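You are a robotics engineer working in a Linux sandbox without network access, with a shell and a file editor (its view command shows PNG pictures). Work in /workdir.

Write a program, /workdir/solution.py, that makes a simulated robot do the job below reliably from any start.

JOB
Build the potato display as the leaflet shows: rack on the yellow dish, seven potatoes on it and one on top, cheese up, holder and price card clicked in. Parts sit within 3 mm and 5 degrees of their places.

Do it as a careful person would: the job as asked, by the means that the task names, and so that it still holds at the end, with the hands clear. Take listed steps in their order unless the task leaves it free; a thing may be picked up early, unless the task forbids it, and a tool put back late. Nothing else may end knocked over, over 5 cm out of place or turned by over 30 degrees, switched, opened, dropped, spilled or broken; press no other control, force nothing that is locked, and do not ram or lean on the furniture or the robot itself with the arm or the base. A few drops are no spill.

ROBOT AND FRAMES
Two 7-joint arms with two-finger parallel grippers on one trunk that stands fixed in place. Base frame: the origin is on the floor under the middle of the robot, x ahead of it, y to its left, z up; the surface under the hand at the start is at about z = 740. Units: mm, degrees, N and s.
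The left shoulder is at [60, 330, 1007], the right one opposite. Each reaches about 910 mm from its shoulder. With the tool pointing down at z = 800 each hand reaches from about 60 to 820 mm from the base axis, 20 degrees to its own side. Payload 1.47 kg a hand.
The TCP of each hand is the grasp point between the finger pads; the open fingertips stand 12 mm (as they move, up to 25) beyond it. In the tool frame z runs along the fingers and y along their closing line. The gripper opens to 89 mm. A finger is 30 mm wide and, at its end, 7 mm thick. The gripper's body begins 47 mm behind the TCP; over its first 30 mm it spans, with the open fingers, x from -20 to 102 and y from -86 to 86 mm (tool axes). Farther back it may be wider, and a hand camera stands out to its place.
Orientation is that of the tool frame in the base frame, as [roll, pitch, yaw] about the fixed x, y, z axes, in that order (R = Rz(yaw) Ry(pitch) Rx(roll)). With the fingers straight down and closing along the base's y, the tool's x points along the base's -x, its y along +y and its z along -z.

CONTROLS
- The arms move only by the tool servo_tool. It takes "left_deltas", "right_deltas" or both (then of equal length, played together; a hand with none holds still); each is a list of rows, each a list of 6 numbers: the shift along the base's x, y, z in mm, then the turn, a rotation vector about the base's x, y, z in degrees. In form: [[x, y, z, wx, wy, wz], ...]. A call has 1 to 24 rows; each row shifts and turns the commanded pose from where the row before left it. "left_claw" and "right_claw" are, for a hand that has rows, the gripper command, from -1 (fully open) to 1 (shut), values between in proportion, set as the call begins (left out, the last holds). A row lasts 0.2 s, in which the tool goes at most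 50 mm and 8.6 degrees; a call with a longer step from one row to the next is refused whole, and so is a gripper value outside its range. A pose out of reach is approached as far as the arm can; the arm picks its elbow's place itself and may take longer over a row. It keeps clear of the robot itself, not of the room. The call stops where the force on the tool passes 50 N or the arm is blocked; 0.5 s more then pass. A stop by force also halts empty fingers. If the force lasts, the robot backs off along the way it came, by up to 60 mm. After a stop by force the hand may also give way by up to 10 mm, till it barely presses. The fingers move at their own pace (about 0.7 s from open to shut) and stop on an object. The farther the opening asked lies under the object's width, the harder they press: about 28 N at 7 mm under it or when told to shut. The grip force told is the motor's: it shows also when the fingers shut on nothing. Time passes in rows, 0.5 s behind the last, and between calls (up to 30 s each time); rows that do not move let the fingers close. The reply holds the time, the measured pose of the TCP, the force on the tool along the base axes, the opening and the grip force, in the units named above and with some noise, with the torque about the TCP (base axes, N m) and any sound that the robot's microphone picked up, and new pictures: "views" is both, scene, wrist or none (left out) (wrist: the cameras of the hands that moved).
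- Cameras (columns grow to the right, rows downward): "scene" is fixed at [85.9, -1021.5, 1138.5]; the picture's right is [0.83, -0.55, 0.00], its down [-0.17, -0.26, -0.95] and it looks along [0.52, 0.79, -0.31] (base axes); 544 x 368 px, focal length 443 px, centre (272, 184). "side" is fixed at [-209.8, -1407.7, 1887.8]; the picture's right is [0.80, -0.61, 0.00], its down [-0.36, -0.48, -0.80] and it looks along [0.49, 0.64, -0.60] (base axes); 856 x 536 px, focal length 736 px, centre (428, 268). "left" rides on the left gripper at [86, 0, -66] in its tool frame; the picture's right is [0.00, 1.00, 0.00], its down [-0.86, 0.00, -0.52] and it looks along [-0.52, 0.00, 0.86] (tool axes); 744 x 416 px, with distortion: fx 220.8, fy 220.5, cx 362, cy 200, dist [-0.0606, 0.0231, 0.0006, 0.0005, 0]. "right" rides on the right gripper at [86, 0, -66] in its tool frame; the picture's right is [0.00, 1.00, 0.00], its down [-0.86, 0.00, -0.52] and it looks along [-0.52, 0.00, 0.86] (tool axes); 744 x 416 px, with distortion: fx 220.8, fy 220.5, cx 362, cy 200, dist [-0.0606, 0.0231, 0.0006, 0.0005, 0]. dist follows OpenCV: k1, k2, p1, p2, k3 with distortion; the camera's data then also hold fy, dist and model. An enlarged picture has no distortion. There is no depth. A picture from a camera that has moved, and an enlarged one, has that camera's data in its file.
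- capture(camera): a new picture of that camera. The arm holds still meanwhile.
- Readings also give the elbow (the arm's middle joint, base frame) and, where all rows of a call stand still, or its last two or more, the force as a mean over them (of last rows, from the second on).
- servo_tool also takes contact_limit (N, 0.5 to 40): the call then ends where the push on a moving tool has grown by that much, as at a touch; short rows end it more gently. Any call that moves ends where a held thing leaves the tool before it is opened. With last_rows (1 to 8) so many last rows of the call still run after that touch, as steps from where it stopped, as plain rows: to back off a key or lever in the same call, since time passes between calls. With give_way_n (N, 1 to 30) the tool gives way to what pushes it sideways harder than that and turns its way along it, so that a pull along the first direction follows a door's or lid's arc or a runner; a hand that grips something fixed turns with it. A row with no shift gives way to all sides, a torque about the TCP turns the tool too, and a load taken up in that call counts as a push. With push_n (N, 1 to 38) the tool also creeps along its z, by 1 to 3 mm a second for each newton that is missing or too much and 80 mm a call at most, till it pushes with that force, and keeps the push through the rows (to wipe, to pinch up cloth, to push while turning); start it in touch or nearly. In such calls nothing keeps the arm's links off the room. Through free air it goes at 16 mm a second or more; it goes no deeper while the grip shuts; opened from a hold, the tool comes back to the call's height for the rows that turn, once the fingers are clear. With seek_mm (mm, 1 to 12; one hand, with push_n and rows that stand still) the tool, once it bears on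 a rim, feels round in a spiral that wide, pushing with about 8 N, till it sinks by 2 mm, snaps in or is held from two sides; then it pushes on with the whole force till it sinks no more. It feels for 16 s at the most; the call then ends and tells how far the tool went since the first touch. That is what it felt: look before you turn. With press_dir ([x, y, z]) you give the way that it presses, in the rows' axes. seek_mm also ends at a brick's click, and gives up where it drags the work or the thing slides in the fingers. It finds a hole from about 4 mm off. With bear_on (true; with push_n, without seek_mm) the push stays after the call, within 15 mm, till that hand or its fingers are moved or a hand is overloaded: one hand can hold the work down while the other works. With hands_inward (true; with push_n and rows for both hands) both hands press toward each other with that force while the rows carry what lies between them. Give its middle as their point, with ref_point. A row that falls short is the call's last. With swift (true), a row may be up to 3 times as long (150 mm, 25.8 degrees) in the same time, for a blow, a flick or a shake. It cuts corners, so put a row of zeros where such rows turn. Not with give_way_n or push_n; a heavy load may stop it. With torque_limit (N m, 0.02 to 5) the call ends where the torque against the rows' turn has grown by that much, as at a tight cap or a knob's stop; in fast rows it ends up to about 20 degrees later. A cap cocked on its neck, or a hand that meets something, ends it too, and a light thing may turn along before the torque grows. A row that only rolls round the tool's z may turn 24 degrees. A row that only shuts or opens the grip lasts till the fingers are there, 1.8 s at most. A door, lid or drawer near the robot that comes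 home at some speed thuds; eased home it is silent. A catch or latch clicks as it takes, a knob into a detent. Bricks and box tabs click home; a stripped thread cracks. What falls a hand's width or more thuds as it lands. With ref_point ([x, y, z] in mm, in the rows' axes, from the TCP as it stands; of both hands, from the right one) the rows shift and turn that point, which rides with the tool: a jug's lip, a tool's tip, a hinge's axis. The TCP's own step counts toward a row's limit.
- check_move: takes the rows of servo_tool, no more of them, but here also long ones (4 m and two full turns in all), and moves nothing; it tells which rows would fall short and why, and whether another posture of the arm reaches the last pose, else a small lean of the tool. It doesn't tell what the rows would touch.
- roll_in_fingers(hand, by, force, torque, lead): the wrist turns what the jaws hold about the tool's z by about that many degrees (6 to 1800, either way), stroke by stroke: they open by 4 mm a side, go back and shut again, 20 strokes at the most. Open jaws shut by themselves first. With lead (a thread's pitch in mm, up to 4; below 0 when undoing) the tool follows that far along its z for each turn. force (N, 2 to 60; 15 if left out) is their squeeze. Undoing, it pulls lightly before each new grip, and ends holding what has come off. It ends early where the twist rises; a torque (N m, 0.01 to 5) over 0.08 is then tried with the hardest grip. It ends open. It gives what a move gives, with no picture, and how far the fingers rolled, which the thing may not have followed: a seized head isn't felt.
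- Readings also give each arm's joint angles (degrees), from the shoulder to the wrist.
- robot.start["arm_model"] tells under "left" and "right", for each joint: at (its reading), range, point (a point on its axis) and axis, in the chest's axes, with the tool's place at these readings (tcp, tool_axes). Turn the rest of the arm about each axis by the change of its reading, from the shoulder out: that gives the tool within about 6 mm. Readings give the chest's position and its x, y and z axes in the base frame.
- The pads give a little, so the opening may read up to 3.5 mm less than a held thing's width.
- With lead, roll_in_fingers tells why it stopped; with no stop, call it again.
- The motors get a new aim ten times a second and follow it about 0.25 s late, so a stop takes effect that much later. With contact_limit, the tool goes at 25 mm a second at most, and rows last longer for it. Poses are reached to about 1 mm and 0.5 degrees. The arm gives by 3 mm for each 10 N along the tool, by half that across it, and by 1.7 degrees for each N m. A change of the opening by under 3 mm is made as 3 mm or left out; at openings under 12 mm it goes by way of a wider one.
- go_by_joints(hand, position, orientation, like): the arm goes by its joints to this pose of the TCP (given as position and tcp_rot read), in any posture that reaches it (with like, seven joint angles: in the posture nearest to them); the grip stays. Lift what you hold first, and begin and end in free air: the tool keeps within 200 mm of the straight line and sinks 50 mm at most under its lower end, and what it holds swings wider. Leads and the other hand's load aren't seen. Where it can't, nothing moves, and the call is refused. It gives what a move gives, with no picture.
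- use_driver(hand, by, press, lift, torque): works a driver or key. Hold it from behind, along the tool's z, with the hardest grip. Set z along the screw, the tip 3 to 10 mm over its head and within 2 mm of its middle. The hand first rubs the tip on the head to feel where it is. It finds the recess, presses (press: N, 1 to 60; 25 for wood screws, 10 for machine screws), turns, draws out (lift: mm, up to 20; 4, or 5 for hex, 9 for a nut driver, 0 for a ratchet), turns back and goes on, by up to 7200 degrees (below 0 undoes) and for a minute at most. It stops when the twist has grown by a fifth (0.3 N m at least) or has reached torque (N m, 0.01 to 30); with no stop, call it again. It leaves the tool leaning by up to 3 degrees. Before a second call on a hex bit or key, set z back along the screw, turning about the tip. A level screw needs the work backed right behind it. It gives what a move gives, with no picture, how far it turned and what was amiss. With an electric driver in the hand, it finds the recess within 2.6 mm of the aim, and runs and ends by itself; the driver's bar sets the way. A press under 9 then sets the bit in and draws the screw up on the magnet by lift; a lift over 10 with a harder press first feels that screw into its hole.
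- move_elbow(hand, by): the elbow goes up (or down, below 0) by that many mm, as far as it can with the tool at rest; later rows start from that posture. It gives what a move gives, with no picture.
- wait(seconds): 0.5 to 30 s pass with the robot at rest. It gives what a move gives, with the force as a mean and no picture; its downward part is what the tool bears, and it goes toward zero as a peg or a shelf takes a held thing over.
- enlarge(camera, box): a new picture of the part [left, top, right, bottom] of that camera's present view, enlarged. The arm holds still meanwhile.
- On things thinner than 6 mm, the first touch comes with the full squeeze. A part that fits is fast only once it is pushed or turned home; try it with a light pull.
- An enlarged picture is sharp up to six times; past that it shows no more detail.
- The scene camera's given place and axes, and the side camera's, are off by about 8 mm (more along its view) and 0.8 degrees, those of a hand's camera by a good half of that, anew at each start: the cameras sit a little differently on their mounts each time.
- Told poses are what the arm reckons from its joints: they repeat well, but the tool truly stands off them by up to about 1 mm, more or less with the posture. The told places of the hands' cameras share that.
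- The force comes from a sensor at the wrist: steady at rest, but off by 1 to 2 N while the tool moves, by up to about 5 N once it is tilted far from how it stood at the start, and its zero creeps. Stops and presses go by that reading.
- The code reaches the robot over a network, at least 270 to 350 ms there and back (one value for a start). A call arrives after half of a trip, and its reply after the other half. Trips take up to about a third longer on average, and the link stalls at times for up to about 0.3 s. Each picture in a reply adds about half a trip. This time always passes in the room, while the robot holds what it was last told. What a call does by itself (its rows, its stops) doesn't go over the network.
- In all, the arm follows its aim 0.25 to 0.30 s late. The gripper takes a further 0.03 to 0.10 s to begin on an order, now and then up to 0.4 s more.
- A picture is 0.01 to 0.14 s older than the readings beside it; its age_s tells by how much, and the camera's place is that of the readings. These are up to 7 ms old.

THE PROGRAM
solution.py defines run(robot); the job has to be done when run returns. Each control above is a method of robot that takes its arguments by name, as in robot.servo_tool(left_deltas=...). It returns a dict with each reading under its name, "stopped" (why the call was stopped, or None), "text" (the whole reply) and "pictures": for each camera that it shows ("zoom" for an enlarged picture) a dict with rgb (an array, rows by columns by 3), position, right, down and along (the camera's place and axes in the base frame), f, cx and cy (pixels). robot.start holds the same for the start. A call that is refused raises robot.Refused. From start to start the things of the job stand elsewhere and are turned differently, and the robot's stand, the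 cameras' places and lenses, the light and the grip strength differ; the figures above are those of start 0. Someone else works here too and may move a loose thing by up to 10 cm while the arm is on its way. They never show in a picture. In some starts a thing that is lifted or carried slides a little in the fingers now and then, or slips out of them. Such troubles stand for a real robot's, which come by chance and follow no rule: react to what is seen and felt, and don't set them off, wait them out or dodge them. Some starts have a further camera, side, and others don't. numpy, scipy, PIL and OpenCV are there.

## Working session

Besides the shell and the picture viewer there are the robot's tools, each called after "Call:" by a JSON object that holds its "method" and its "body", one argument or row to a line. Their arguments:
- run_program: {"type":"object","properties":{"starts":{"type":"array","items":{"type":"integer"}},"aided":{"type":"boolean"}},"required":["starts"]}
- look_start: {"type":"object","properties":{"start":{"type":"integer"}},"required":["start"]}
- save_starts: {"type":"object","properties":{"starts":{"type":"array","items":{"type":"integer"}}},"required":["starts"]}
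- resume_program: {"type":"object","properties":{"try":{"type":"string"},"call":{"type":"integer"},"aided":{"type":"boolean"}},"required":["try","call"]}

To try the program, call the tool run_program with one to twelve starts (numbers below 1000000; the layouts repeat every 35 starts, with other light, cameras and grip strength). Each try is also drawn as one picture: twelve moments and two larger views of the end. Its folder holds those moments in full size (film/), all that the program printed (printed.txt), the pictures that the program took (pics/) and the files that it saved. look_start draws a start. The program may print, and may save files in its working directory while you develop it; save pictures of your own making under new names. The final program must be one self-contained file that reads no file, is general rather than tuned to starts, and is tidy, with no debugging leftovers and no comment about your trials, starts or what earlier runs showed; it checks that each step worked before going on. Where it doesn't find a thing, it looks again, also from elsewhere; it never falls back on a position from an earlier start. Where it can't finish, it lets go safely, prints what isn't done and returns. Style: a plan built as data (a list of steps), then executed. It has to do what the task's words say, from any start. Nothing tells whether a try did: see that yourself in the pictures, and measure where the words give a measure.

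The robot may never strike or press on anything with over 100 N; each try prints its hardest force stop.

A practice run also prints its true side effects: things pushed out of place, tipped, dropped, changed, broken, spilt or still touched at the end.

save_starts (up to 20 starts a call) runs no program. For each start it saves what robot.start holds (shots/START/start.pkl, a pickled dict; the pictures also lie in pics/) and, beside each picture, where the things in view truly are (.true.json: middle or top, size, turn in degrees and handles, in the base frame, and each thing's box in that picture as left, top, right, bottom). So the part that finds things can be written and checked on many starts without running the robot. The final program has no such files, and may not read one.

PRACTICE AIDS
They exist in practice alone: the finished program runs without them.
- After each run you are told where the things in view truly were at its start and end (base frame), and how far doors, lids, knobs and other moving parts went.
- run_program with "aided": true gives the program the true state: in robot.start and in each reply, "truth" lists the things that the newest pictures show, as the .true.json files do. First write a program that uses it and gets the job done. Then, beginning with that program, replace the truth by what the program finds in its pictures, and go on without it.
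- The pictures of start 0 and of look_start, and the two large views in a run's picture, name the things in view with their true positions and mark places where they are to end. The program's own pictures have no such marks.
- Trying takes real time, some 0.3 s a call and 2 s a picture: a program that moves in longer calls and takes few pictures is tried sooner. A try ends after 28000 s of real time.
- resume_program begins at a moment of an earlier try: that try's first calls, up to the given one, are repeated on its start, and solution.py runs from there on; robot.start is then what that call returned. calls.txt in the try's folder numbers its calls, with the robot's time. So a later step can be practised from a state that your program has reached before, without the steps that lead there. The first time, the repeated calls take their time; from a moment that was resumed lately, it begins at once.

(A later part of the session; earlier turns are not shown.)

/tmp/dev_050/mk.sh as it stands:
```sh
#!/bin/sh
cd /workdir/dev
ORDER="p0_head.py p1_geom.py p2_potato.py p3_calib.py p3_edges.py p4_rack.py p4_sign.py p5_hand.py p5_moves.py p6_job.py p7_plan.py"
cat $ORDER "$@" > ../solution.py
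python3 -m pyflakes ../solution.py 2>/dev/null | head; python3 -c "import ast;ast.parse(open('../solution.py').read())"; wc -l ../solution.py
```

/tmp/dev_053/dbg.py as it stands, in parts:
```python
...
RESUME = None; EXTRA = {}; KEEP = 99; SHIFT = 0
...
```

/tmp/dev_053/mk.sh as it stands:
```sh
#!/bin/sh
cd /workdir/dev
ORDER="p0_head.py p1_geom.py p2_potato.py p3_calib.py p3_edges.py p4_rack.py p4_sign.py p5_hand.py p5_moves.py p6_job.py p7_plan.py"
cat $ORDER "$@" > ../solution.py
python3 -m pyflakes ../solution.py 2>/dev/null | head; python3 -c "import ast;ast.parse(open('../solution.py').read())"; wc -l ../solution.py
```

```bash
cd /workdir/dev; cat res.sh; ls ../runs/053_start59/*.pkl | tail -5; ./res.sh 053_start59 23; tail -12 ../solution.py
```

```text
#!/bin/sh
# res.sh RUN STEP : debug build that resumes from a saved state
cd /workdir/dev; f=$(ls ../runs/$1/state_$2_*.pkl); echo $f
./mk.sh dbg.py; echo "RESUME = '$(base64 -w0 $f)'" >> ../solution.py
../runs/053_start59/state_21_call774.pkl
../runs/053_start59/state_22_call815.pkl
../runs/053_start59/state_23_call867.pkl
../runs/053_start59/state_24_call956.pkl
../runs/053_start59/state_25_call956.pkl
../runs/053_start59/state_23_call867.pkl
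2359 ../solution.py
        log(_tb.format_exc()); print('CRASH', _tb.format_exc()[-300:])
    log('real %.0f s' % (_time.time() - t))
def once(n, f): return lambda hand, p: len(JOB[0].filled) >= n and f(hand, p)
def tumbles(robot_seed, count, first=0):
    g = np.random.default_rng(robot_seed)
    return [('potato', once(n, lifted(g.uniform(45, 110))), [0, 0, 0, *g.uniform(-22, 22, 2), 0]) for n in sorted(g.integers(first, 8, count))]

_dc = Job.drag_card
def _drag(self, card, stop, spin):
    log('    DRAG to', np.round(stop[:2]), 'spin %.0f' % spin); return _dc(self, card, stop, spin)
Job.drag_card = _drag
RESUME = 'gASVqSEAAAAAAABLF32UKIwGaGVpZ2h0lE0VBIwEZGlzaJSMFm51bXB5Ll9jb3JlLm11bHRpYXJyYXmUjAxfcmVjb25zdHJ1Y3SUk5SMBW51bXB5lIwHbmRhcnJheZSTlEsAhZRDAWKUh5RSlChLAUsESwSGlGgGjAVkdHlwZZSTlIwCZjiUiYiHlFKUKEsDjAE8lE5OTkr/////Sv////9LAHSUYolDgET74erMIK0/8exZdbvy7z8AAAAAAAAAAHQ6f9AyUIBA8exZdbvy779E++HqzCCtPwAAAAAAAAAA7g4KaqxPZsAAAAAAAAAAAAAAAAAAAAAAAAAAAAAA8D93+rfwqVqJQAAAAAAAAAAAAAAAAAAAAAAAAAAAAAAAAAAAAAAAAPA/lHSUYowEcmFja5RoBWgISwCFlGgKh5RSlChLAUsESwSGlGgSiUOAh1JRBcUMqj8wdaS0WfXvP29OZKSPeGk/s24ZQxhOgEDG6FhxEfXvv36I/9zaCKo/K6XPEAJ+gj9OvJH3yjJmwAScuJL2JII/BTaYx0wzbb/7rcleoP/vP8EOOk24eIlAAAAAAAAAAAAAAAAAAAAAAAAAAAAAAAAAAAAAAAAA8D+UdJRijAxyYWNrX2luX2Rpc2iUaAVoCEsAhZRoCoeUUpQoSwFLBEsEhpRoEolDgJuKKbWH/+8/IQQQXV7IeD+KabTMmRmCvwCXMxAHUO2/RQol3guneL9NNEdKzP/vPwO4ka5Jo20/ALDZJGcIy78EnLiS9iSCPwU2mMdMM22/+63JXqD/7z8AShSCXA4OQAAAAAAAAAAAAAAAAAAAAAAAAAAAAAAAAAAAAAAAAPA/lHSUYowFYmxvY2uUaAVoCEsAhZRoCoeUUpQoSwFLBEsEhpRoEolDgO7XZ/5VztK/jBKAA1qW7j8AAAAAAAAAADlSpaiRPYlAiRKAA1qW7r/u12f+Vc7SvwAAAAAAAAAATlouJEZ6bcAAAAAAAAAAAAAAAAAAAAAA/P//////7z8AAAAAAACIQAAAAAAAAAAAAAAAAAAAAAAAAAAAAAAAAAAAAAAAAPA/lHSUYowGaG9sZGVylGgFaAhLAIWUaAqHlFKUKEsBSwRLBIaUaBKJQ4AcyVykjFepP7cGF4/19e8/AAAAAAAAAADqXXugX7KDQLgGF4/19e+/G8lcpIxXqT8AAAAAAAAAAJniErgKimXAAAAAAAAAAAAAAAAAAAAAAP///////+8/NYGYgHiCiUAAAAAAAAAAAAAAAAAAAAAAAAAAAAAAAAAAAAAAAADwP5R0lGKMCWRpc2hfaG9tZZROjApibG9ja19ob21llGgFaAhLAIWUaAqHlFKUKEsBSwRLBIaUaBKJQ4BSwT1aOGbgvzYl8hx5eus/AAAAAAAAAABiJAoUjEKMQDYl8hx5euu/UcE9Wjhm4L8AAAAAAAAAAND3SYRPyHHAAAAAAAAAAAAAAAAAAAAAAAAAAAAAAPA/AAAAAAAAiEAAAAAAAAAAAAAAAAAAAAAAAAAAAAAAAAAAAAAAAADwP5R0lGKMCnRhYmxlX2VkZ2WUaAOMBnNjYWxhcpSTlGgSQwi9EnAdX4aDwJSGlFKUjAR0cmF5lGgFaAhLAIWUaAqHlFKUKEsBSwRLBIaUaBKJQ4AAAAAAAADwPwAAAAAAAAAAAAAAAAAAAAAAAAAAAA2EQAAAAAAAAAAAAAAAAAAA8D8AAAAAAAAAAAAAAAAAkGZAAAAAAAAAAAAAAAAAAAAAAAAAAAAAA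PA/AAAAAACIiEAAAAAAAAAAAAAAAAAAAAAAAAAAAAAAAAAAAAAAAADwP5R0lGKMCXJhY2tfdHJpbZRoBWgISwCFlGgKh5RSlChLAUsChZRoEolDEGfmzKcb3eq/NCclCO4T5z+UdJRijApjYWxpYnJhdGVklI+UKIwFcmlnaHSUjARsZWZ0lJCMBWJlZ3VulI+UKIwKZnJvbnQgbGVmdJSMA3RvcJRoUmgsjARjYXJklIwGbWlkZGxllIwLZnJvbnQgcmlnaHSUaFGMCWJhY2sgbGVmdJRoF4wKYmFjayByaWdodJSQjAZmaWxsZWSUj5QoaFVoVmhSaFhoWWhRaFpoW5CMB2NsdXR0ZXKUXZRoBWgISwCFlGgKh5RSlChLAUsESwSGlGgSiUOAAAAAAAAA8D8AAAAAAAAAAAAAAAAAAAAAAAAAAAAwgUAAAAAAAAAAAAAAAAAAAPA/AAAAAAAAAAAAAAAAAABZQAAAAAAAAAAAAAAAAAAAAAAAAAAAAADwPwAAAAAAiIhAAAAAAAAAAAAAAAAAAAAAAAAAAAAAAAAAAAAAAAAA8D+UdJRiYYwGbWlzc2VklF2UaAVoCEsAhZRoCoeUUpQoSwFLBEsEhpRoEolDgInHhTbB0e+/5GT9CUAou7/YNClGLB9iP3UuSk1SqYNAk0jEnMYouz+KqxqWtNHvv6/4B5je5m8/Q6b3hx0UWUDj+WpzLkVdP6JMtFx40nA/uol49+r/7z9YdBtQm3iIQAAAAAAAAAAAAAAAAAAAAAAAAAAAAAAAAAAAAAAAAPA/lHSUYmGMBmZhbGxlbpR9lIwHYXR0ZW1wdJRLAGhSfZQojARuYW1llGhSjANhaW2UaAVoCEsAhZRoCoeUUpQoSwFLBEsEhpRoEolDgM3WGHOoyOy/XJW9Ag9T1z+Y22YvtNnOP/WlxvrXEH5A5ZT6iJmH1j/RqAWbmMztP7u+69yxJbi/YLP05q/kUcCRBpPBfZDQv640RV5q2n48Er9IR93o7r+Ni6PljXuQQAAAAAAAAAAAAAAAAAAAAAAAAAAAAAAAAAAAAAAAAPA/lHSUYowOc2hvdWxkZXJfc2Vuc2WUaD1oEkMIAAAAAAAA8L+UhpRSlIwLd3Jpc3Rfc2Vuc2WUaD1oEkMIAAAAAAAA8L+UhpRSlIwIc2hvdWxkZXKUaAVoCEsAhZRoCoeUUpQoSwFLA4WUaBKJQxgAAAAAAABOQAAAAAAAoHRAAAAAAAB4j0CUdJRijAZjYW1lcmGUaAVoCEsAhZRoCoeUUpQoSwFLBEsEhpRoEolDgPVt+OBJdmc/INVb77he67/G0lv6TpTgv8jaIdeO2VVAUitlffX/7z8uvtYEWq5cP65E2/cynGU/AHbkim/23L/L9iNJaxtWvxzufmBZlOC/q7i3dbpe6z8wMzMzM5NQwAAAAAAAAAAAAAAAAAAAAAAAAAAAAAAAAAAAAAAAAPA/lHSUYowFbW91bnSUaAVoCEsAhZRoCoeUUpQoSwFLBEsEhpRoEolDgJw2qpLo/+8/iRiIfsVZc7986tJAUc0jv0jLL7Z1tB7ALZHSHOBacz9zoE4ppv/vP+XN5evSTIA/XhM1psTR5D/nYMXR274dP9HjH84mTYC/9q0/jb3/7z9yCs3pm7gCwAAAAAAAAAAAAAAAAAAAAAAAAAAAAAAAAAAAAAAAAPA/lHSUYowEbG9hZJROjAZzb3VyY2WUaAVoCEsAhZRoCoeUUpQoSwFLBEsEhpRoEolDgBxUSNxMr++/PAD4icDrwb9bjNyKLq5cPyCoBv4f+4ZAP1IKmvbrwT/fAc4HOq/vvxeAaNR733E/+HqevsX7ZUDYepIfY2NSP9IsEF9ps3I/ezZO0uj/7z/A9AlMmoGIQAAAAAAAAAAAAAAAAAAAAAAAAAAAAAAAAAAAAAAAAPA/lHSUYowKbG9hZF93aWR0aJRHQEozMzMzMzOMCmhlYXJkX3NuYXCUiYwEd2hhdJSMBnBvdGF0b5SMBGxlbnOUfZQojAR0b2xklGgFaAhLAIWUaAqHlFKUKEsBSwRLBIaUaBKJQ4AgWhRnKFRSv57QQ5y8Xus/MnaD+laU4D/NzMzMzFx0QBYdVcf8/+8/gHfoOk7kMD8AfqT9oWdcP5qZmZmZ6WlAAPkjSWsbVj8c7n5gWZTgP6u4t3W6Xuu/AAAAAADukEAAAAAAAAAAAAAAAAAAAAAAAAAAAAAAAAAAAAAAAADwP5R0lGKMBHBvc2WUaAVoCEsAhZRoCoeUUpQoSwFLBEsEhpRoEolDgCBaFGcoVFK/ntBDnLxe6z8ydoP6VpTgP83MzMzMXHRAFh1Vx/z/7z+Ad+g6TuQwPwB+pP2hZ1w/mpmZmZnpaUAA+SNJaxtWPxzufmBZlOA/q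7i3dbpe678AAAAAAO6QQAAAAAAAAAAAAAAAAAAAAAAAAAAAAAAAAAAAAAAAAPA/lHSUYowFZm9jYWyUaAVoCEsAhZRoCoeUUpQoSwFLAoWUaBKJQxCamZmZmZlrQAAAAAAAkGtAlHSUYowGY2VudHJllGgFaAhLAIWUaAqHlFKUKEsBSwKFlGgSiUMQAAAAAACYdkAAAAAAAPBoQJR0lGJoo2gFaAhLAIWUaAqHlFKUKEsBSwWFlGgSiUMognNGlPYGr7+dgCbChqeXP2EyVTAqqUM//Knx0k1iQD8AAAAAAAAAAJR0lGJ1jAVyZXBseZR9lCiMB3N0b3BwZWSUTowEdGV4dJRYTwMAAGNsb2NrOiAxMjQyLjQKbGVmdF9wb3NpdGlvbjogWzQ4MS4xLCAtNzIuMSwgMTA1NC40XQpsZWZ0X3RjcF9yb3Q6IFstMTc5LjgsIDE0LjcsIDE1OC43XQpsZWZ0X2NvbnRhY3RfZm9yY2U6IFstMC42LCAwLjIsIC0wLjRdCmxlZnRfbWVhbiBmb3JjZTogWy0wLjM5LCAwLjEyLCAtMC40OV0KbGVmdF93cmlzdF90b3JxdWU6IFstMC4wMywgLTAuMSwgMC4wMV0KbGVmdF93aWR0aDogODguOApsZWZ0X2dyaXBwZXJfZm9yY2U6IDAuMQpsZWZ0X2pvaW50IGFuZ2xlczogWzM1LjEsIDkuNiwgMTEuOCwgOTUuMiwgLTkuMCwgNjIuMiwgLTE1MS42XQpsZWZ0X2VsYm93OiBbMTM1LjAsIDI2NC4wLCAxMjg2LjldCnJpZ2h0X3Bvc2l0aW9uOiBbNjI3LjIsIC0yMjIuOSwgMTA1MS43XQpyaWdodF90Y3Bfcm90OiBbLTE3OS43LCAtNTAuMSwgOTIuNl0KcmlnaHRfY29udGFjdF9mb3JjZTogWy0wLjMsIDAuMywgLTAuM10KcmlnaHRfbWVhbiBmb3JjZTogWy0wLjI4LCAwLjI3LCAtMC4xOF0KcmlnaHRfd3Jpc3RfdG9ycXVlOiBbLTAuMDIsIC0wLjA3LCAtMC4wNF0KcmlnaHRfd2lkdGg6IDg4LjQKcmlnaHRfZ3JpcHBlcl9mb3JjZTogMC4wCnJpZ2h0X2pvaW50IGFuZ2xlczogWy0yNS41LCAyMy40LCAyMi45LCA4Ni4wLCA0MS4yLCA4Mi4xLCAtMTA2LjBdCnJpZ2h0X2VsYm93OiBbMjE0LjAsIC0zODEuMiwgMTI1Ny4xXQpsZWZ0IGpvaW50cyBhbGxvdyBhIHR1cm4gYWJvdXQgdGhlIHRvb2wncyB6IG9mOiBbMjAuMCwgLTMzMC4wXQpjaGVzdCBwb3NpdGlvbjogWy0wLjEsIDAuMSwgMTAwNy4wXQpjaGVzdCBheGVzOiBbWzEuMCwgMC4wLCAwLjBdLCBbMC4wLCAxLjAsIDAuMF0sIFswLjAsIDAuMCwgMS4wXV2UjAVjbG9ja5RHQJNpmZmZmZqMDWxlZnRfcG9zaXRpb26UXZQoR0B+EZmZmZmaR8BSBmZmZmZmR0CQeZmZmZmaZYwMbGVmdF90Y3Bfcm90lF2UKEfAZnmZmZmZmkdALWZmZmZmZkdAY9ZmZmZmZmWMEmxlZnRfY29udGFjdF9mb3JjZZRdlChHv+MzMzMzMzNHP8mZmZmZmZpHv9mZmZmZmZpljA9sZWZ0X21lYW4gZm9yY2WUXZQoR7/Y9cKPXCj2Rz++uFHrhR64R7/fXCj1wo9cZYwRbGVmdF93cmlzdF90b3JxdWWUXZQoR7+euFHrhR64R7+5mZmZmZmaRz+EeuFHrhR7ZYwKbGVmdF93aWR0aJRHQFYzMzMzMzOMEmxlZnRfZ3JpcHBlcl9mb3JjZZRHP7mZmZmZmZqMEWxlZnRfam9pbnQgYW5nbGVzlF2UKEdAQYzMzMzMzUdAIzMzMzMzM0dAJ5mZmZmZmkdAV8zMzMzMzUfAIgAAAAAAAEdATxmZmZmZmkfAYvMzMzMzM2WMCmxlZnRfZWxib3eUXZQoR0Bg4AAAAAAAR0BwgAAAAAAAR0CUG5mZmZmaZYwOcmlnaHRfcG9zaXRpb26UXZQoR0CDmZmZmZmaR8Br3MzMzMzNR0CQbszMzMzNZYwNcmlnaHRfdGNwX3JvdJRdlChHwGZ2ZmZmZmZHwEkMzMzMzM1HQFcmZmZmZmZljBNyaWdodF9jb250YWN0X2ZvcmNllF2UKEe/0zMzMzMzM0c/0zMzMzMzM0e/0zMzMzMzM2WMEHJpZ2h0X21lYW4gZm9yY2WUXZQoR7/R64UeuFHsRz/RR64UeuFIR7/HCj1wo9cKZYwScmlnaHRfd3Jpc3RfdG9ycXVllF2UKEe/lHrhR64Ue0e/seuFHrhR7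Ee/pHrhR64Ue2WMC3JpZ2h0X3dpZHRolEdAVhmZmZmZmowTcmlnaHRfZ3JpcHBlcl9mb3JjZZRHAAAAAAAAAACMEnJpZ2h0X2pvaW50IGFuZ2xlc5RdlChHwDmAAAAAAABHQDdmZmZmZmZHQDbmZmZmZmZHQFWAAAAAAABHQESZmZmZmZpHQFSGZmZmZmZHwFqAAAAAAABljAtyaWdodF9lbGJvd5RdlChHQGrAAAAAAABHwHfTMzMzMzNHQJOkZmZmZmZljC5sZWZ0IGpvaW50cyBhbGxvdyBhIHR1cm4gYWJvdXQgdGhlIHRvb2wncyB6IG9mlF2UKEdANAAAAAAAAEfAdKAAAAAAAGWMDmNoZXN0IHBvc2l0aW9ulF2UKEe/uZmZmZmZmkc/uZmZmZmZmkdAj3gAAAAAAGWMCmNoZXN0IGF4ZXOUXZQoXZQoRz/wAAAAAAAARwAAAAAAAAAARwAAAAAAAAAAZV2UKEcAAAAAAAAAAEc/8AAAAAAAAEcAAAAAAAAAAGVdlChHAAAAAAAAAABHAAAAAAAAAABHP/AAAAAAAABlZXV1aFF9lChocmhRaHNoBWgISwCFlGgKh5RSlChLAUsESwSGlGgSiUOAfBhvVN1ZnL+rwTtvE/bvP4BfIO4A1KS/G/JTWT+ig0CLV4ltw0rkP7KXQl+OF6k/7roUSo+x6D9P3OVR9cVrwJsnVsI7uug/QGxKRngmcr/qezbtlU/kv83MzMzMcJBAAAAAAAAAAAAAAAAAAAAAAAAAAAAAAAAAAAAAAAAA8D+UdJRiaHpoPWgSQwgAAAAAAADwP5SGlFKUaH5oPWgSQwgAAAAAAADwP5SGlFKUaIJoBWgISwCFlGgKh5RSlChLAUsDhZRoEolDGAAAAAAAAE5AAAAAAACgdMAAAAAAAHiPQJR0lGJoiWgFaAhLAIWUaAqHlFKUKEsBSwRLBIaUaBKJQ4DGZV4/z0tiP+30ueB4YOu/Kf0kqHGR4L/QzMzMzKxVQJ8xkQ76/+8/gcmWA/pPWD/5Fcb3XYBePwCcmZmZmdk/lk9os4sDS79IHaZMd5HgvwB8ZL56YOs/oJmZmZm5UMAAAAAAAAAAAAAAAAAAAAAAAAAAAAAAAAAAAAAAAADwP5R0lGJokGgFaAhLAIWUaAqHlFKUKEsBSwRLBIaUaBKJQ4CA92Cy/v/vP6fRqhE1w1C/tymIJmIFPb+CayJsoVkEQO3THMTAuFA/oq0KHN7/7z93uIFCZeh2v+Qi9+9hQgJAiSJ98EJlPT+hs7YB6+d2P3ODBf/e/+8/nsM5Sui7FkAAAAAAAAAAAAAAAAAAAAAAAAAAAAAAAAAAAAAAAADwP5R0lGJol05omGgFaAhLAIWUaAqHlFKUKEsBSwRLBIaUaBKJQ4Cnddc9VfHSv0hAgG3zkO4/AAAAAAAAAADQPH9xC7aIQERAgG3zkO6/pXXXPVXx0r8AAAAAAAAAAOEAihNzLnLAAAAAAAAAAAAAAAAAAAAAAPz//////+8/AAAAAABQh0AAAAAAAAAAAAAAAAAAAAAAAAAAAAAAAAAAAAAAAADwP5R0lGJon0dAAAAAAAAAAGigiGihaFdoo32UKGilaAVoCEsAhZRoCoeUUpQoSwFLBEsEhpRoEolDgOBmXj/PS2K/7fS54Hhg6z8p/SSocZHgP2ZmZmZmPnZAnzGRDvr/7z9AypYD+k9YPwAZxvddgF4/ZmZmZmYGYcAAVGiziwNLP0gdpkx3keA/AHxkvnpg67/NzMzMzOaQQAAAAAAAAAAAAAAAAAAAAAAAAAAAAAAAAAAAAAAAAPA/lHSUYmisaAVoCEsAhZRoCoeUUpQoSwFLBEsEhpRoEolDgOBmXj/PS2K/7fS54Hhg6z8p/SSocZHgP2ZmZmZmPnZAnzGRDvr/7z9AypYD+k9YPwAZxvddgF4/ZmZmZmYGYcAAVGiziwNLP0gdpkx3keA/AHxkvnpg67/NzMzMzOaQQAAAAAAAAAAAAAAAAAAAAAAAAAAAAAAAAAAAAAAAAPA/lHSUYmizaAVoCEsAhZRoCoeUUpQoSwFLAoWUaBKJQxCamZmZmZlrQAAAAAAAkGtAlHSUYmi6aAVoCEsAhZRoCoeUUpQoSwFLAoWUaBKJQxAAAAAAAJh2QAAAAAAA8GhAlHSUYmijaAVoCEsAhZRoCoeUUpQoSwFLBYWUaBKJQyiCc0aU9gavv52AJsKGp5c/YTJVMCqpQz/8qfHSTWJAPwAAAAAAAAAAlHSUYnVox32UKIwHc3RvcHBlZJROjAR0ZXh0lFhRAwAAY2xvY2s6IDEyNDEuNApsZWZ0X3Bvc2l0aW9uOiBbNDgxLjEsIC03Mi4xLCAxMDU0LjRdCmxlZnRfdGNwX3JvdDogWy0xN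zkuOCwgMTQuNywgMTU4LjddCmxlZnRfY29udGFjdF9mb3JjZTogWy0wLjMsIDAuMCwgLTAuNl0KbGVmdF9tZWFuIGZvcmNlOiBbLTAuNDEsIDAuMTQsIC0wLjUxXQpsZWZ0X3dyaXN0X3RvcnF1ZTogWy0wLjAxLCAtMC4wNywgMC4wMl0KbGVmdF93aWR0aDogODguOApsZWZ0X2dyaXBwZXJfZm9yY2U6IDAuMQpsZWZ0X2pvaW50IGFuZ2xlczogWzM1LjEsIDkuNiwgMTEuOCwgOTUuMiwgLTkuMCwgNjIuMiwgLTE1MS42XQpsZWZ0X2VsYm93OiBbMTM1LjAsIDI2NC4wLCAxMjg2LjldCnJpZ2h0X3Bvc2l0aW9uOiBbNjI3LjIsIC0yMjIuOSwgMTA1MS43XQpyaWdodF90Y3Bfcm90OiBbLTE3OS43LCAtNTAuMSwgOTIuNl0KcmlnaHRfY29udGFjdF9mb3JjZTogWy0wLjMsIDAuMywgLTAuMl0KcmlnaHRfbWVhbiBmb3JjZTogWy0wLjI5LCAwLjI2LCAtMC4xN10KcmlnaHRfd3Jpc3RfdG9ycXVlOiBbLTAuMDMsIC0wLjA3LCAtMC4wM10KcmlnaHRfd2lkdGg6IDg4LjQKcmlnaHRfZ3JpcHBlcl9mb3JjZTogMC4xCnJpZ2h0X2pvaW50IGFuZ2xlczogWy0yNS41LCAyMy40LCAyMi45LCA4Ni4wLCA0MS4yLCA4Mi4xLCAtMTA2LjBdCnJpZ2h0X2VsYm93OiBbMjE0LjAsIC0zODEuMiwgMTI1Ny4xXQpyaWdodCBqb2ludHMgYWxsb3cgYSB0dXJuIGFib3V0IHRoZSB0b29sJ3MgeiBvZjogWzI4MC4wLCAtNzAuMF0KY2hlc3QgcG9zaXRpb246IFstMC4xLCAwLjEsIDEwMDcuMF0KY2hlc3QgYXhlczogW1sxLjAsIDAuMCwgMC4wXSwgWzAuMCwgMS4wLCAwLjBdLCBbMC4wLCAwLjAsIDEuMF1dlIwFY2xvY2uUR0CTZZmZmZmajA1sZWZ0X3Bvc2l0aW9ulF2UKEdAfhGZmZmZmkfAUgZmZmZmZkdAkHmZmZmZmmWMDGxlZnRfdGNwX3JvdJRdlChHwGZ5mZmZmZpHQC1mZmZmZmZHQGPWZmZmZmZljBJsZWZ0X2NvbnRhY3RfZm9yY2WUXZQoR7/TMzMzMzMzRwAAAAAAAAAAR7/jMzMzMzMzZYwPbGVmdF9tZWFuIGZvcmNllF2UKEe/2j1wo9cKPUc/weuFHrhR7Ee/4FHrhR64UmWMEWxlZnRfd3Jpc3RfdG9ycXVllF2UKEe/hHrhR64Ue0e/seuFHrhR7Ec/lHrhR64Ue2WMCmxlZnRfd2lkdGiUR0BWMzMzMzMzjBJsZWZ0X2dyaXBwZXJfZm9yY2WURz+5mZmZmZmajBFsZWZ0X2pvaW50IGFuZ2xlc5RdlChHQEGMzMzMzM1HQCMzMzMzMzNHQCeZmZmZmZpHQFfMzMzMzM1HwCIAAAAAAABHQE8ZmZmZmZpHwGLzMzMzMzNljApsZWZ0X2VsYm93lF2UKEdAYOAAAAAAAEdAcIAAAAAAAEdAlBuZmZmZmmWMDnJpZ2h0X3Bvc2l0aW9ulF2UKEdAg5mZmZmZmkfAa9zMzMzMzUdAkG7MzMzMzWWMDXJpZ2h0X3RjcF9yb3SUXZQoR8BmdmZmZmZmR8BJDMzMzMzNR0BXJmZmZmZmZYwTcmlnaHRfY29udGFjdF9mb3JjZZRdlChHv9MzMzMzMzNHP9MzMzMzMzNHv8mZmZmZmZpljBByaWdodF9tZWFuIGZvcmNllF2UKEe/0o9cKPXCj0c/0KPXCj1wpEe/xcKPXCj1w2WMEnJpZ2h0X3dyaXN0X3RvcnF1ZZRdlChHv564UeuFHrhHv7HrhR64UexHv564UeuFHrhljAtyaWdodF93aWR0aJRHQFYZmZmZmZqME3JpZ2h0X2dyaXBwZXJfZm9yY2WURz+5mZmZmZmajBJyaWdodF9qb2ludCBhbmdsZXOUXZQoR8A5gAAAAAAAR0A3ZmZmZmZmR0A25mZmZmZmR0BVgAAAAAAAR0BEmZmZmZmaR0BUhmZmZmZmR8BagAAAAAAAZYwLcmlnaHRfZWxib3eUXZQoR0BqwAAAAAAAR8B30zMzMzMzR0CTpGZmZmZmZYwvcmlnaHQgam9pbnRzIGFsbG93IGEgdHVybiBhYm91dCB0aGUgdG9vbCdzIHogb2aUXZQoR0BxgAAAAAAAR8BRgAAAAAAAZYwOY2hlc3QgcG9zaXRpb26UXZQoR7+5mZmZmZmaRz+5mZmZmZmaR0CPeAAAAAAAZYwKY2hlc3QgYXhlc5RdlChdl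ChHP/AAAAAAAABHAAAAAAAAAABHAAAAAAAAAABlXZQoRwAAAAAAAAAARz/wAAAAAAAARwAAAAAAAAAAZV2UKEcAAAAAAAAAAEcAAAAAAAAAAEc/8AAAAAAAAGVldXV1hpQu'
```

Call:
{"method": "resume_program", "body": {
  "try": "runs/053_start59",
  "call": 867,
  "aided": true
}}

```text
start 59: the program ran to its end; ended at 1296 s after 27 calls; force stops 0; side effects: none; picture: runs/054_start59/film.png
truly, at the start (base frame, mm): square yellow dish middle [522.0, -178.0, 776.0], turned 93.0 degrees; potato rack middle [651.0, -485.0, 765.0], turned -15.0 degrees; cheese potato middle [533.0, 114.0, 764.0], turned 177.0 degrees; cheese potato middle [543.0, 199.0, 764.0], turned 170.0 degrees; cheese potato middle [549.0, 282.0, 764.0], turned -5.0 degrees; cheese potato middle [631.0, 103.0, 764.0], turned 174.0 degrees; cheese potato middle [637.0, 186.0, 764.0], turned -10.0 degrees; cheese potato middle [649.0, 274.0, 764.0], turned 179.0 degrees; cheese potato middle [726.0, 90.0, 764.0], turned -2.0 degrees; cheese potato middle [737.0, 178.0, 764.0], turned 172.0 degrees; card holder middle [931.0, -235.0, 811.0], turned -121.0 degrees; cheese potato price card middle [873.0, -334.0, 781.0], turned -121.0 degrees; dark baking tray middle [639.0, 187.0, 746.0], turned -96.0 degrees; uncapped kale pouch middle [607.0, 450.0, 806.0], turned -87.0 degrees; uncapped kale pouch middle [677.0, 450.0, 806.0], turned -92.0 degrees
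truly, at the end (base frame, mm): square yellow dish middle [522.0, -178.0, 776.0], turned 93.0 degrees; potato rack middle [521.0, -178.0, 820.0], turned -87.0 degrees; cheese potato middle [592.0, -221.0, 835.0], turned -87.0 degrees; cheese potato middle [587.0, -124.0, 835.0], turned -87.0 degrees; cheese potato middle [519.0, -177.0, 874.0], turned -87.0 degrees; cheese potato middle [524.0, -254.0, 835.0], turned -87.0 degrees; cheese potato middle [520.0, -177.0, 835.0], turned -87.0 degrees; cheese potato middle [453.0, -228.0, 835.0], turned -87.0 degrees; cheese potato middle [516.0, -100.0, 835.0], turned -87.0 degrees; cheese potato middle [448.0, -132.0, 835.0], turned -87.0 degrees; card holder middle [630.0, -173.0, 881.0], turned -87.0 degrees; cheese potato price card middle [630.0, -174.0, 969.0], turned -87.0 degrees; uncapped kale pouch middle [607.0, 450.0, 806.0], turned -87.0 degrees; uncapped carrot pouch middle [607.0, 570.0, 806.0], turned -93.0 degrees; uncapped kale pouch middle [677.0, 450.0, 806.0], turned -92.0 degrees; uncapped carrot pouch middle [677.0, 570.0, 806.0], turned -88.0 degrees
truly, parts that move: pizza box inner wall turns from 90 (shut) to 0 (open) degrees: 0 at the start, 0 to 0 on the way, 0 at the end; pizza box wall top turns from 90 (shut) to 0 (open) degrees: -0 at the start, -0 to -0 on the way, -0 at the end; pizza box left front ear turns from 90 (shut) to 0 (open) degrees: -0 at the start, -0 to -0 on the way, -0 at the end; pizza box front wall turns from 90 (shut) to 0 (open) degrees: -0 at the start, -0 to -0 on the way, -0 at the end
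The potato display is built.
```

```bash
cd /workdir; cut -c1-200 runs/054_start59/log.txt; grep " drag " runs/054_start59/trace.txt | cut -c1-170 | head
```

```text
    001_findblock_rz see_block (807.9 -237.4 768.0 yaw -107.0 tilt 0.0) 0.91 T(807 -236 754 yaw -107 tilt 0)
ACT block back in its place #5 1255s R [-8, 5, 23, 110, -15, 38, 24] [136, -320, 1295]
    002_findblock_rz see_block (885.1 -279.1 768.0 yaw -110.0 tilt 0.0) 0.72 T(884 -280 754 yaw -110 tilt 0)
DONE block back in its place #17 1281s
DONE dish back in its place #17 1281s
ACT hands clear #17 1281s R [3, 22, 9, 86, -14, 42, 19] [219, -312, 1258]
DONE hands clear #27 1296s
real 20 s
6 1258 drag r 8 [801.7, -235.0, 1044.6] [-180.0, -49.4, 37.9] F [0.2, -0.5, 0.1] w 0.0 [-30, 36, 43, 85, 11, 26, -47] None
7 1261 drag r 9 [801.8, -234.9, 819.0] [-179.9, -49.4, 37.7] F [0.2, -0.2, -0.4] w 0.0 [-29, 59, 44, 91, 8, 4, -60] None
8 1264 drag r 12 [802.1, -234.7, 795.2] [-179.9, -49.4, 37.8] F [0.2, -0.1, 0.6] w 0.0 [-29, 62, 44, 90, 7, 2, -62] stopped in row 11 (right hand): the force on the tool 
9 1269 drag r 20 [888.8, -273.3, 794.8] [-179.9, -50.4, 37.6] F [-3.4, 1.8, 8.9] w 0.0 [-19, 77, 40, 54, 5, 21, -62] None
10 1270 drag r 3 [869.3, -288.5, 806.1] [180.0, -50.0, 37.6] F [0.2, 0.1, 0.2] w 0.0 [-25, 71, 42, 65, 5, 17, -62] None
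11 1272 drag r 1 [869.5, -288.9, 806.0] [180.0, -50.0, 37.6] F [0.1, 0.1, 0.2] w 0.0 [-25, 71, 42, 65, 5, 18, -62] None
12 1272 drag r 1 [869.5, -288.9, 806.1] [180.0, -50.0, 37.6] F [0.2, 0.1, 0.2] w 0.0 [-25, 71, 42, 65, 5, 18, -62] None
13 1274 drag r 1 [870.8, -287.3, 812.9] [-179.8, -50.5, 37.4] F [0.1, -0.2, -0.3] w 0.0 [-25, 71, 42, 65, 5, 18, -62] None
14 1278 drag r 16 [870.6, -287.3, 1044.6] [-179.9, -50.4, 37.6] F [0.1, 0.0, -0.3] w 0.0 [-22, 52, 39, 56, 6, 39, -48] None
```

```bash
cd /workdir/dev; ./mk.sh; python3 /tmp/lint.py; awk 'length>124' p[0-9]*.py; ./mk.sh dbg.py; grep -c "^RESUME = '" ../solution.py; df -h /workdir | tail -1
```

```text
2130 ../solution.py
once: ['run']
long >130: 0  >120: 18 124
no docstring: ['__init__', 'project', '__init__', '__init__', 'card_sits']
2359 ../solution.py
0
/dev/vda        252G   15G   67G  19% /
```

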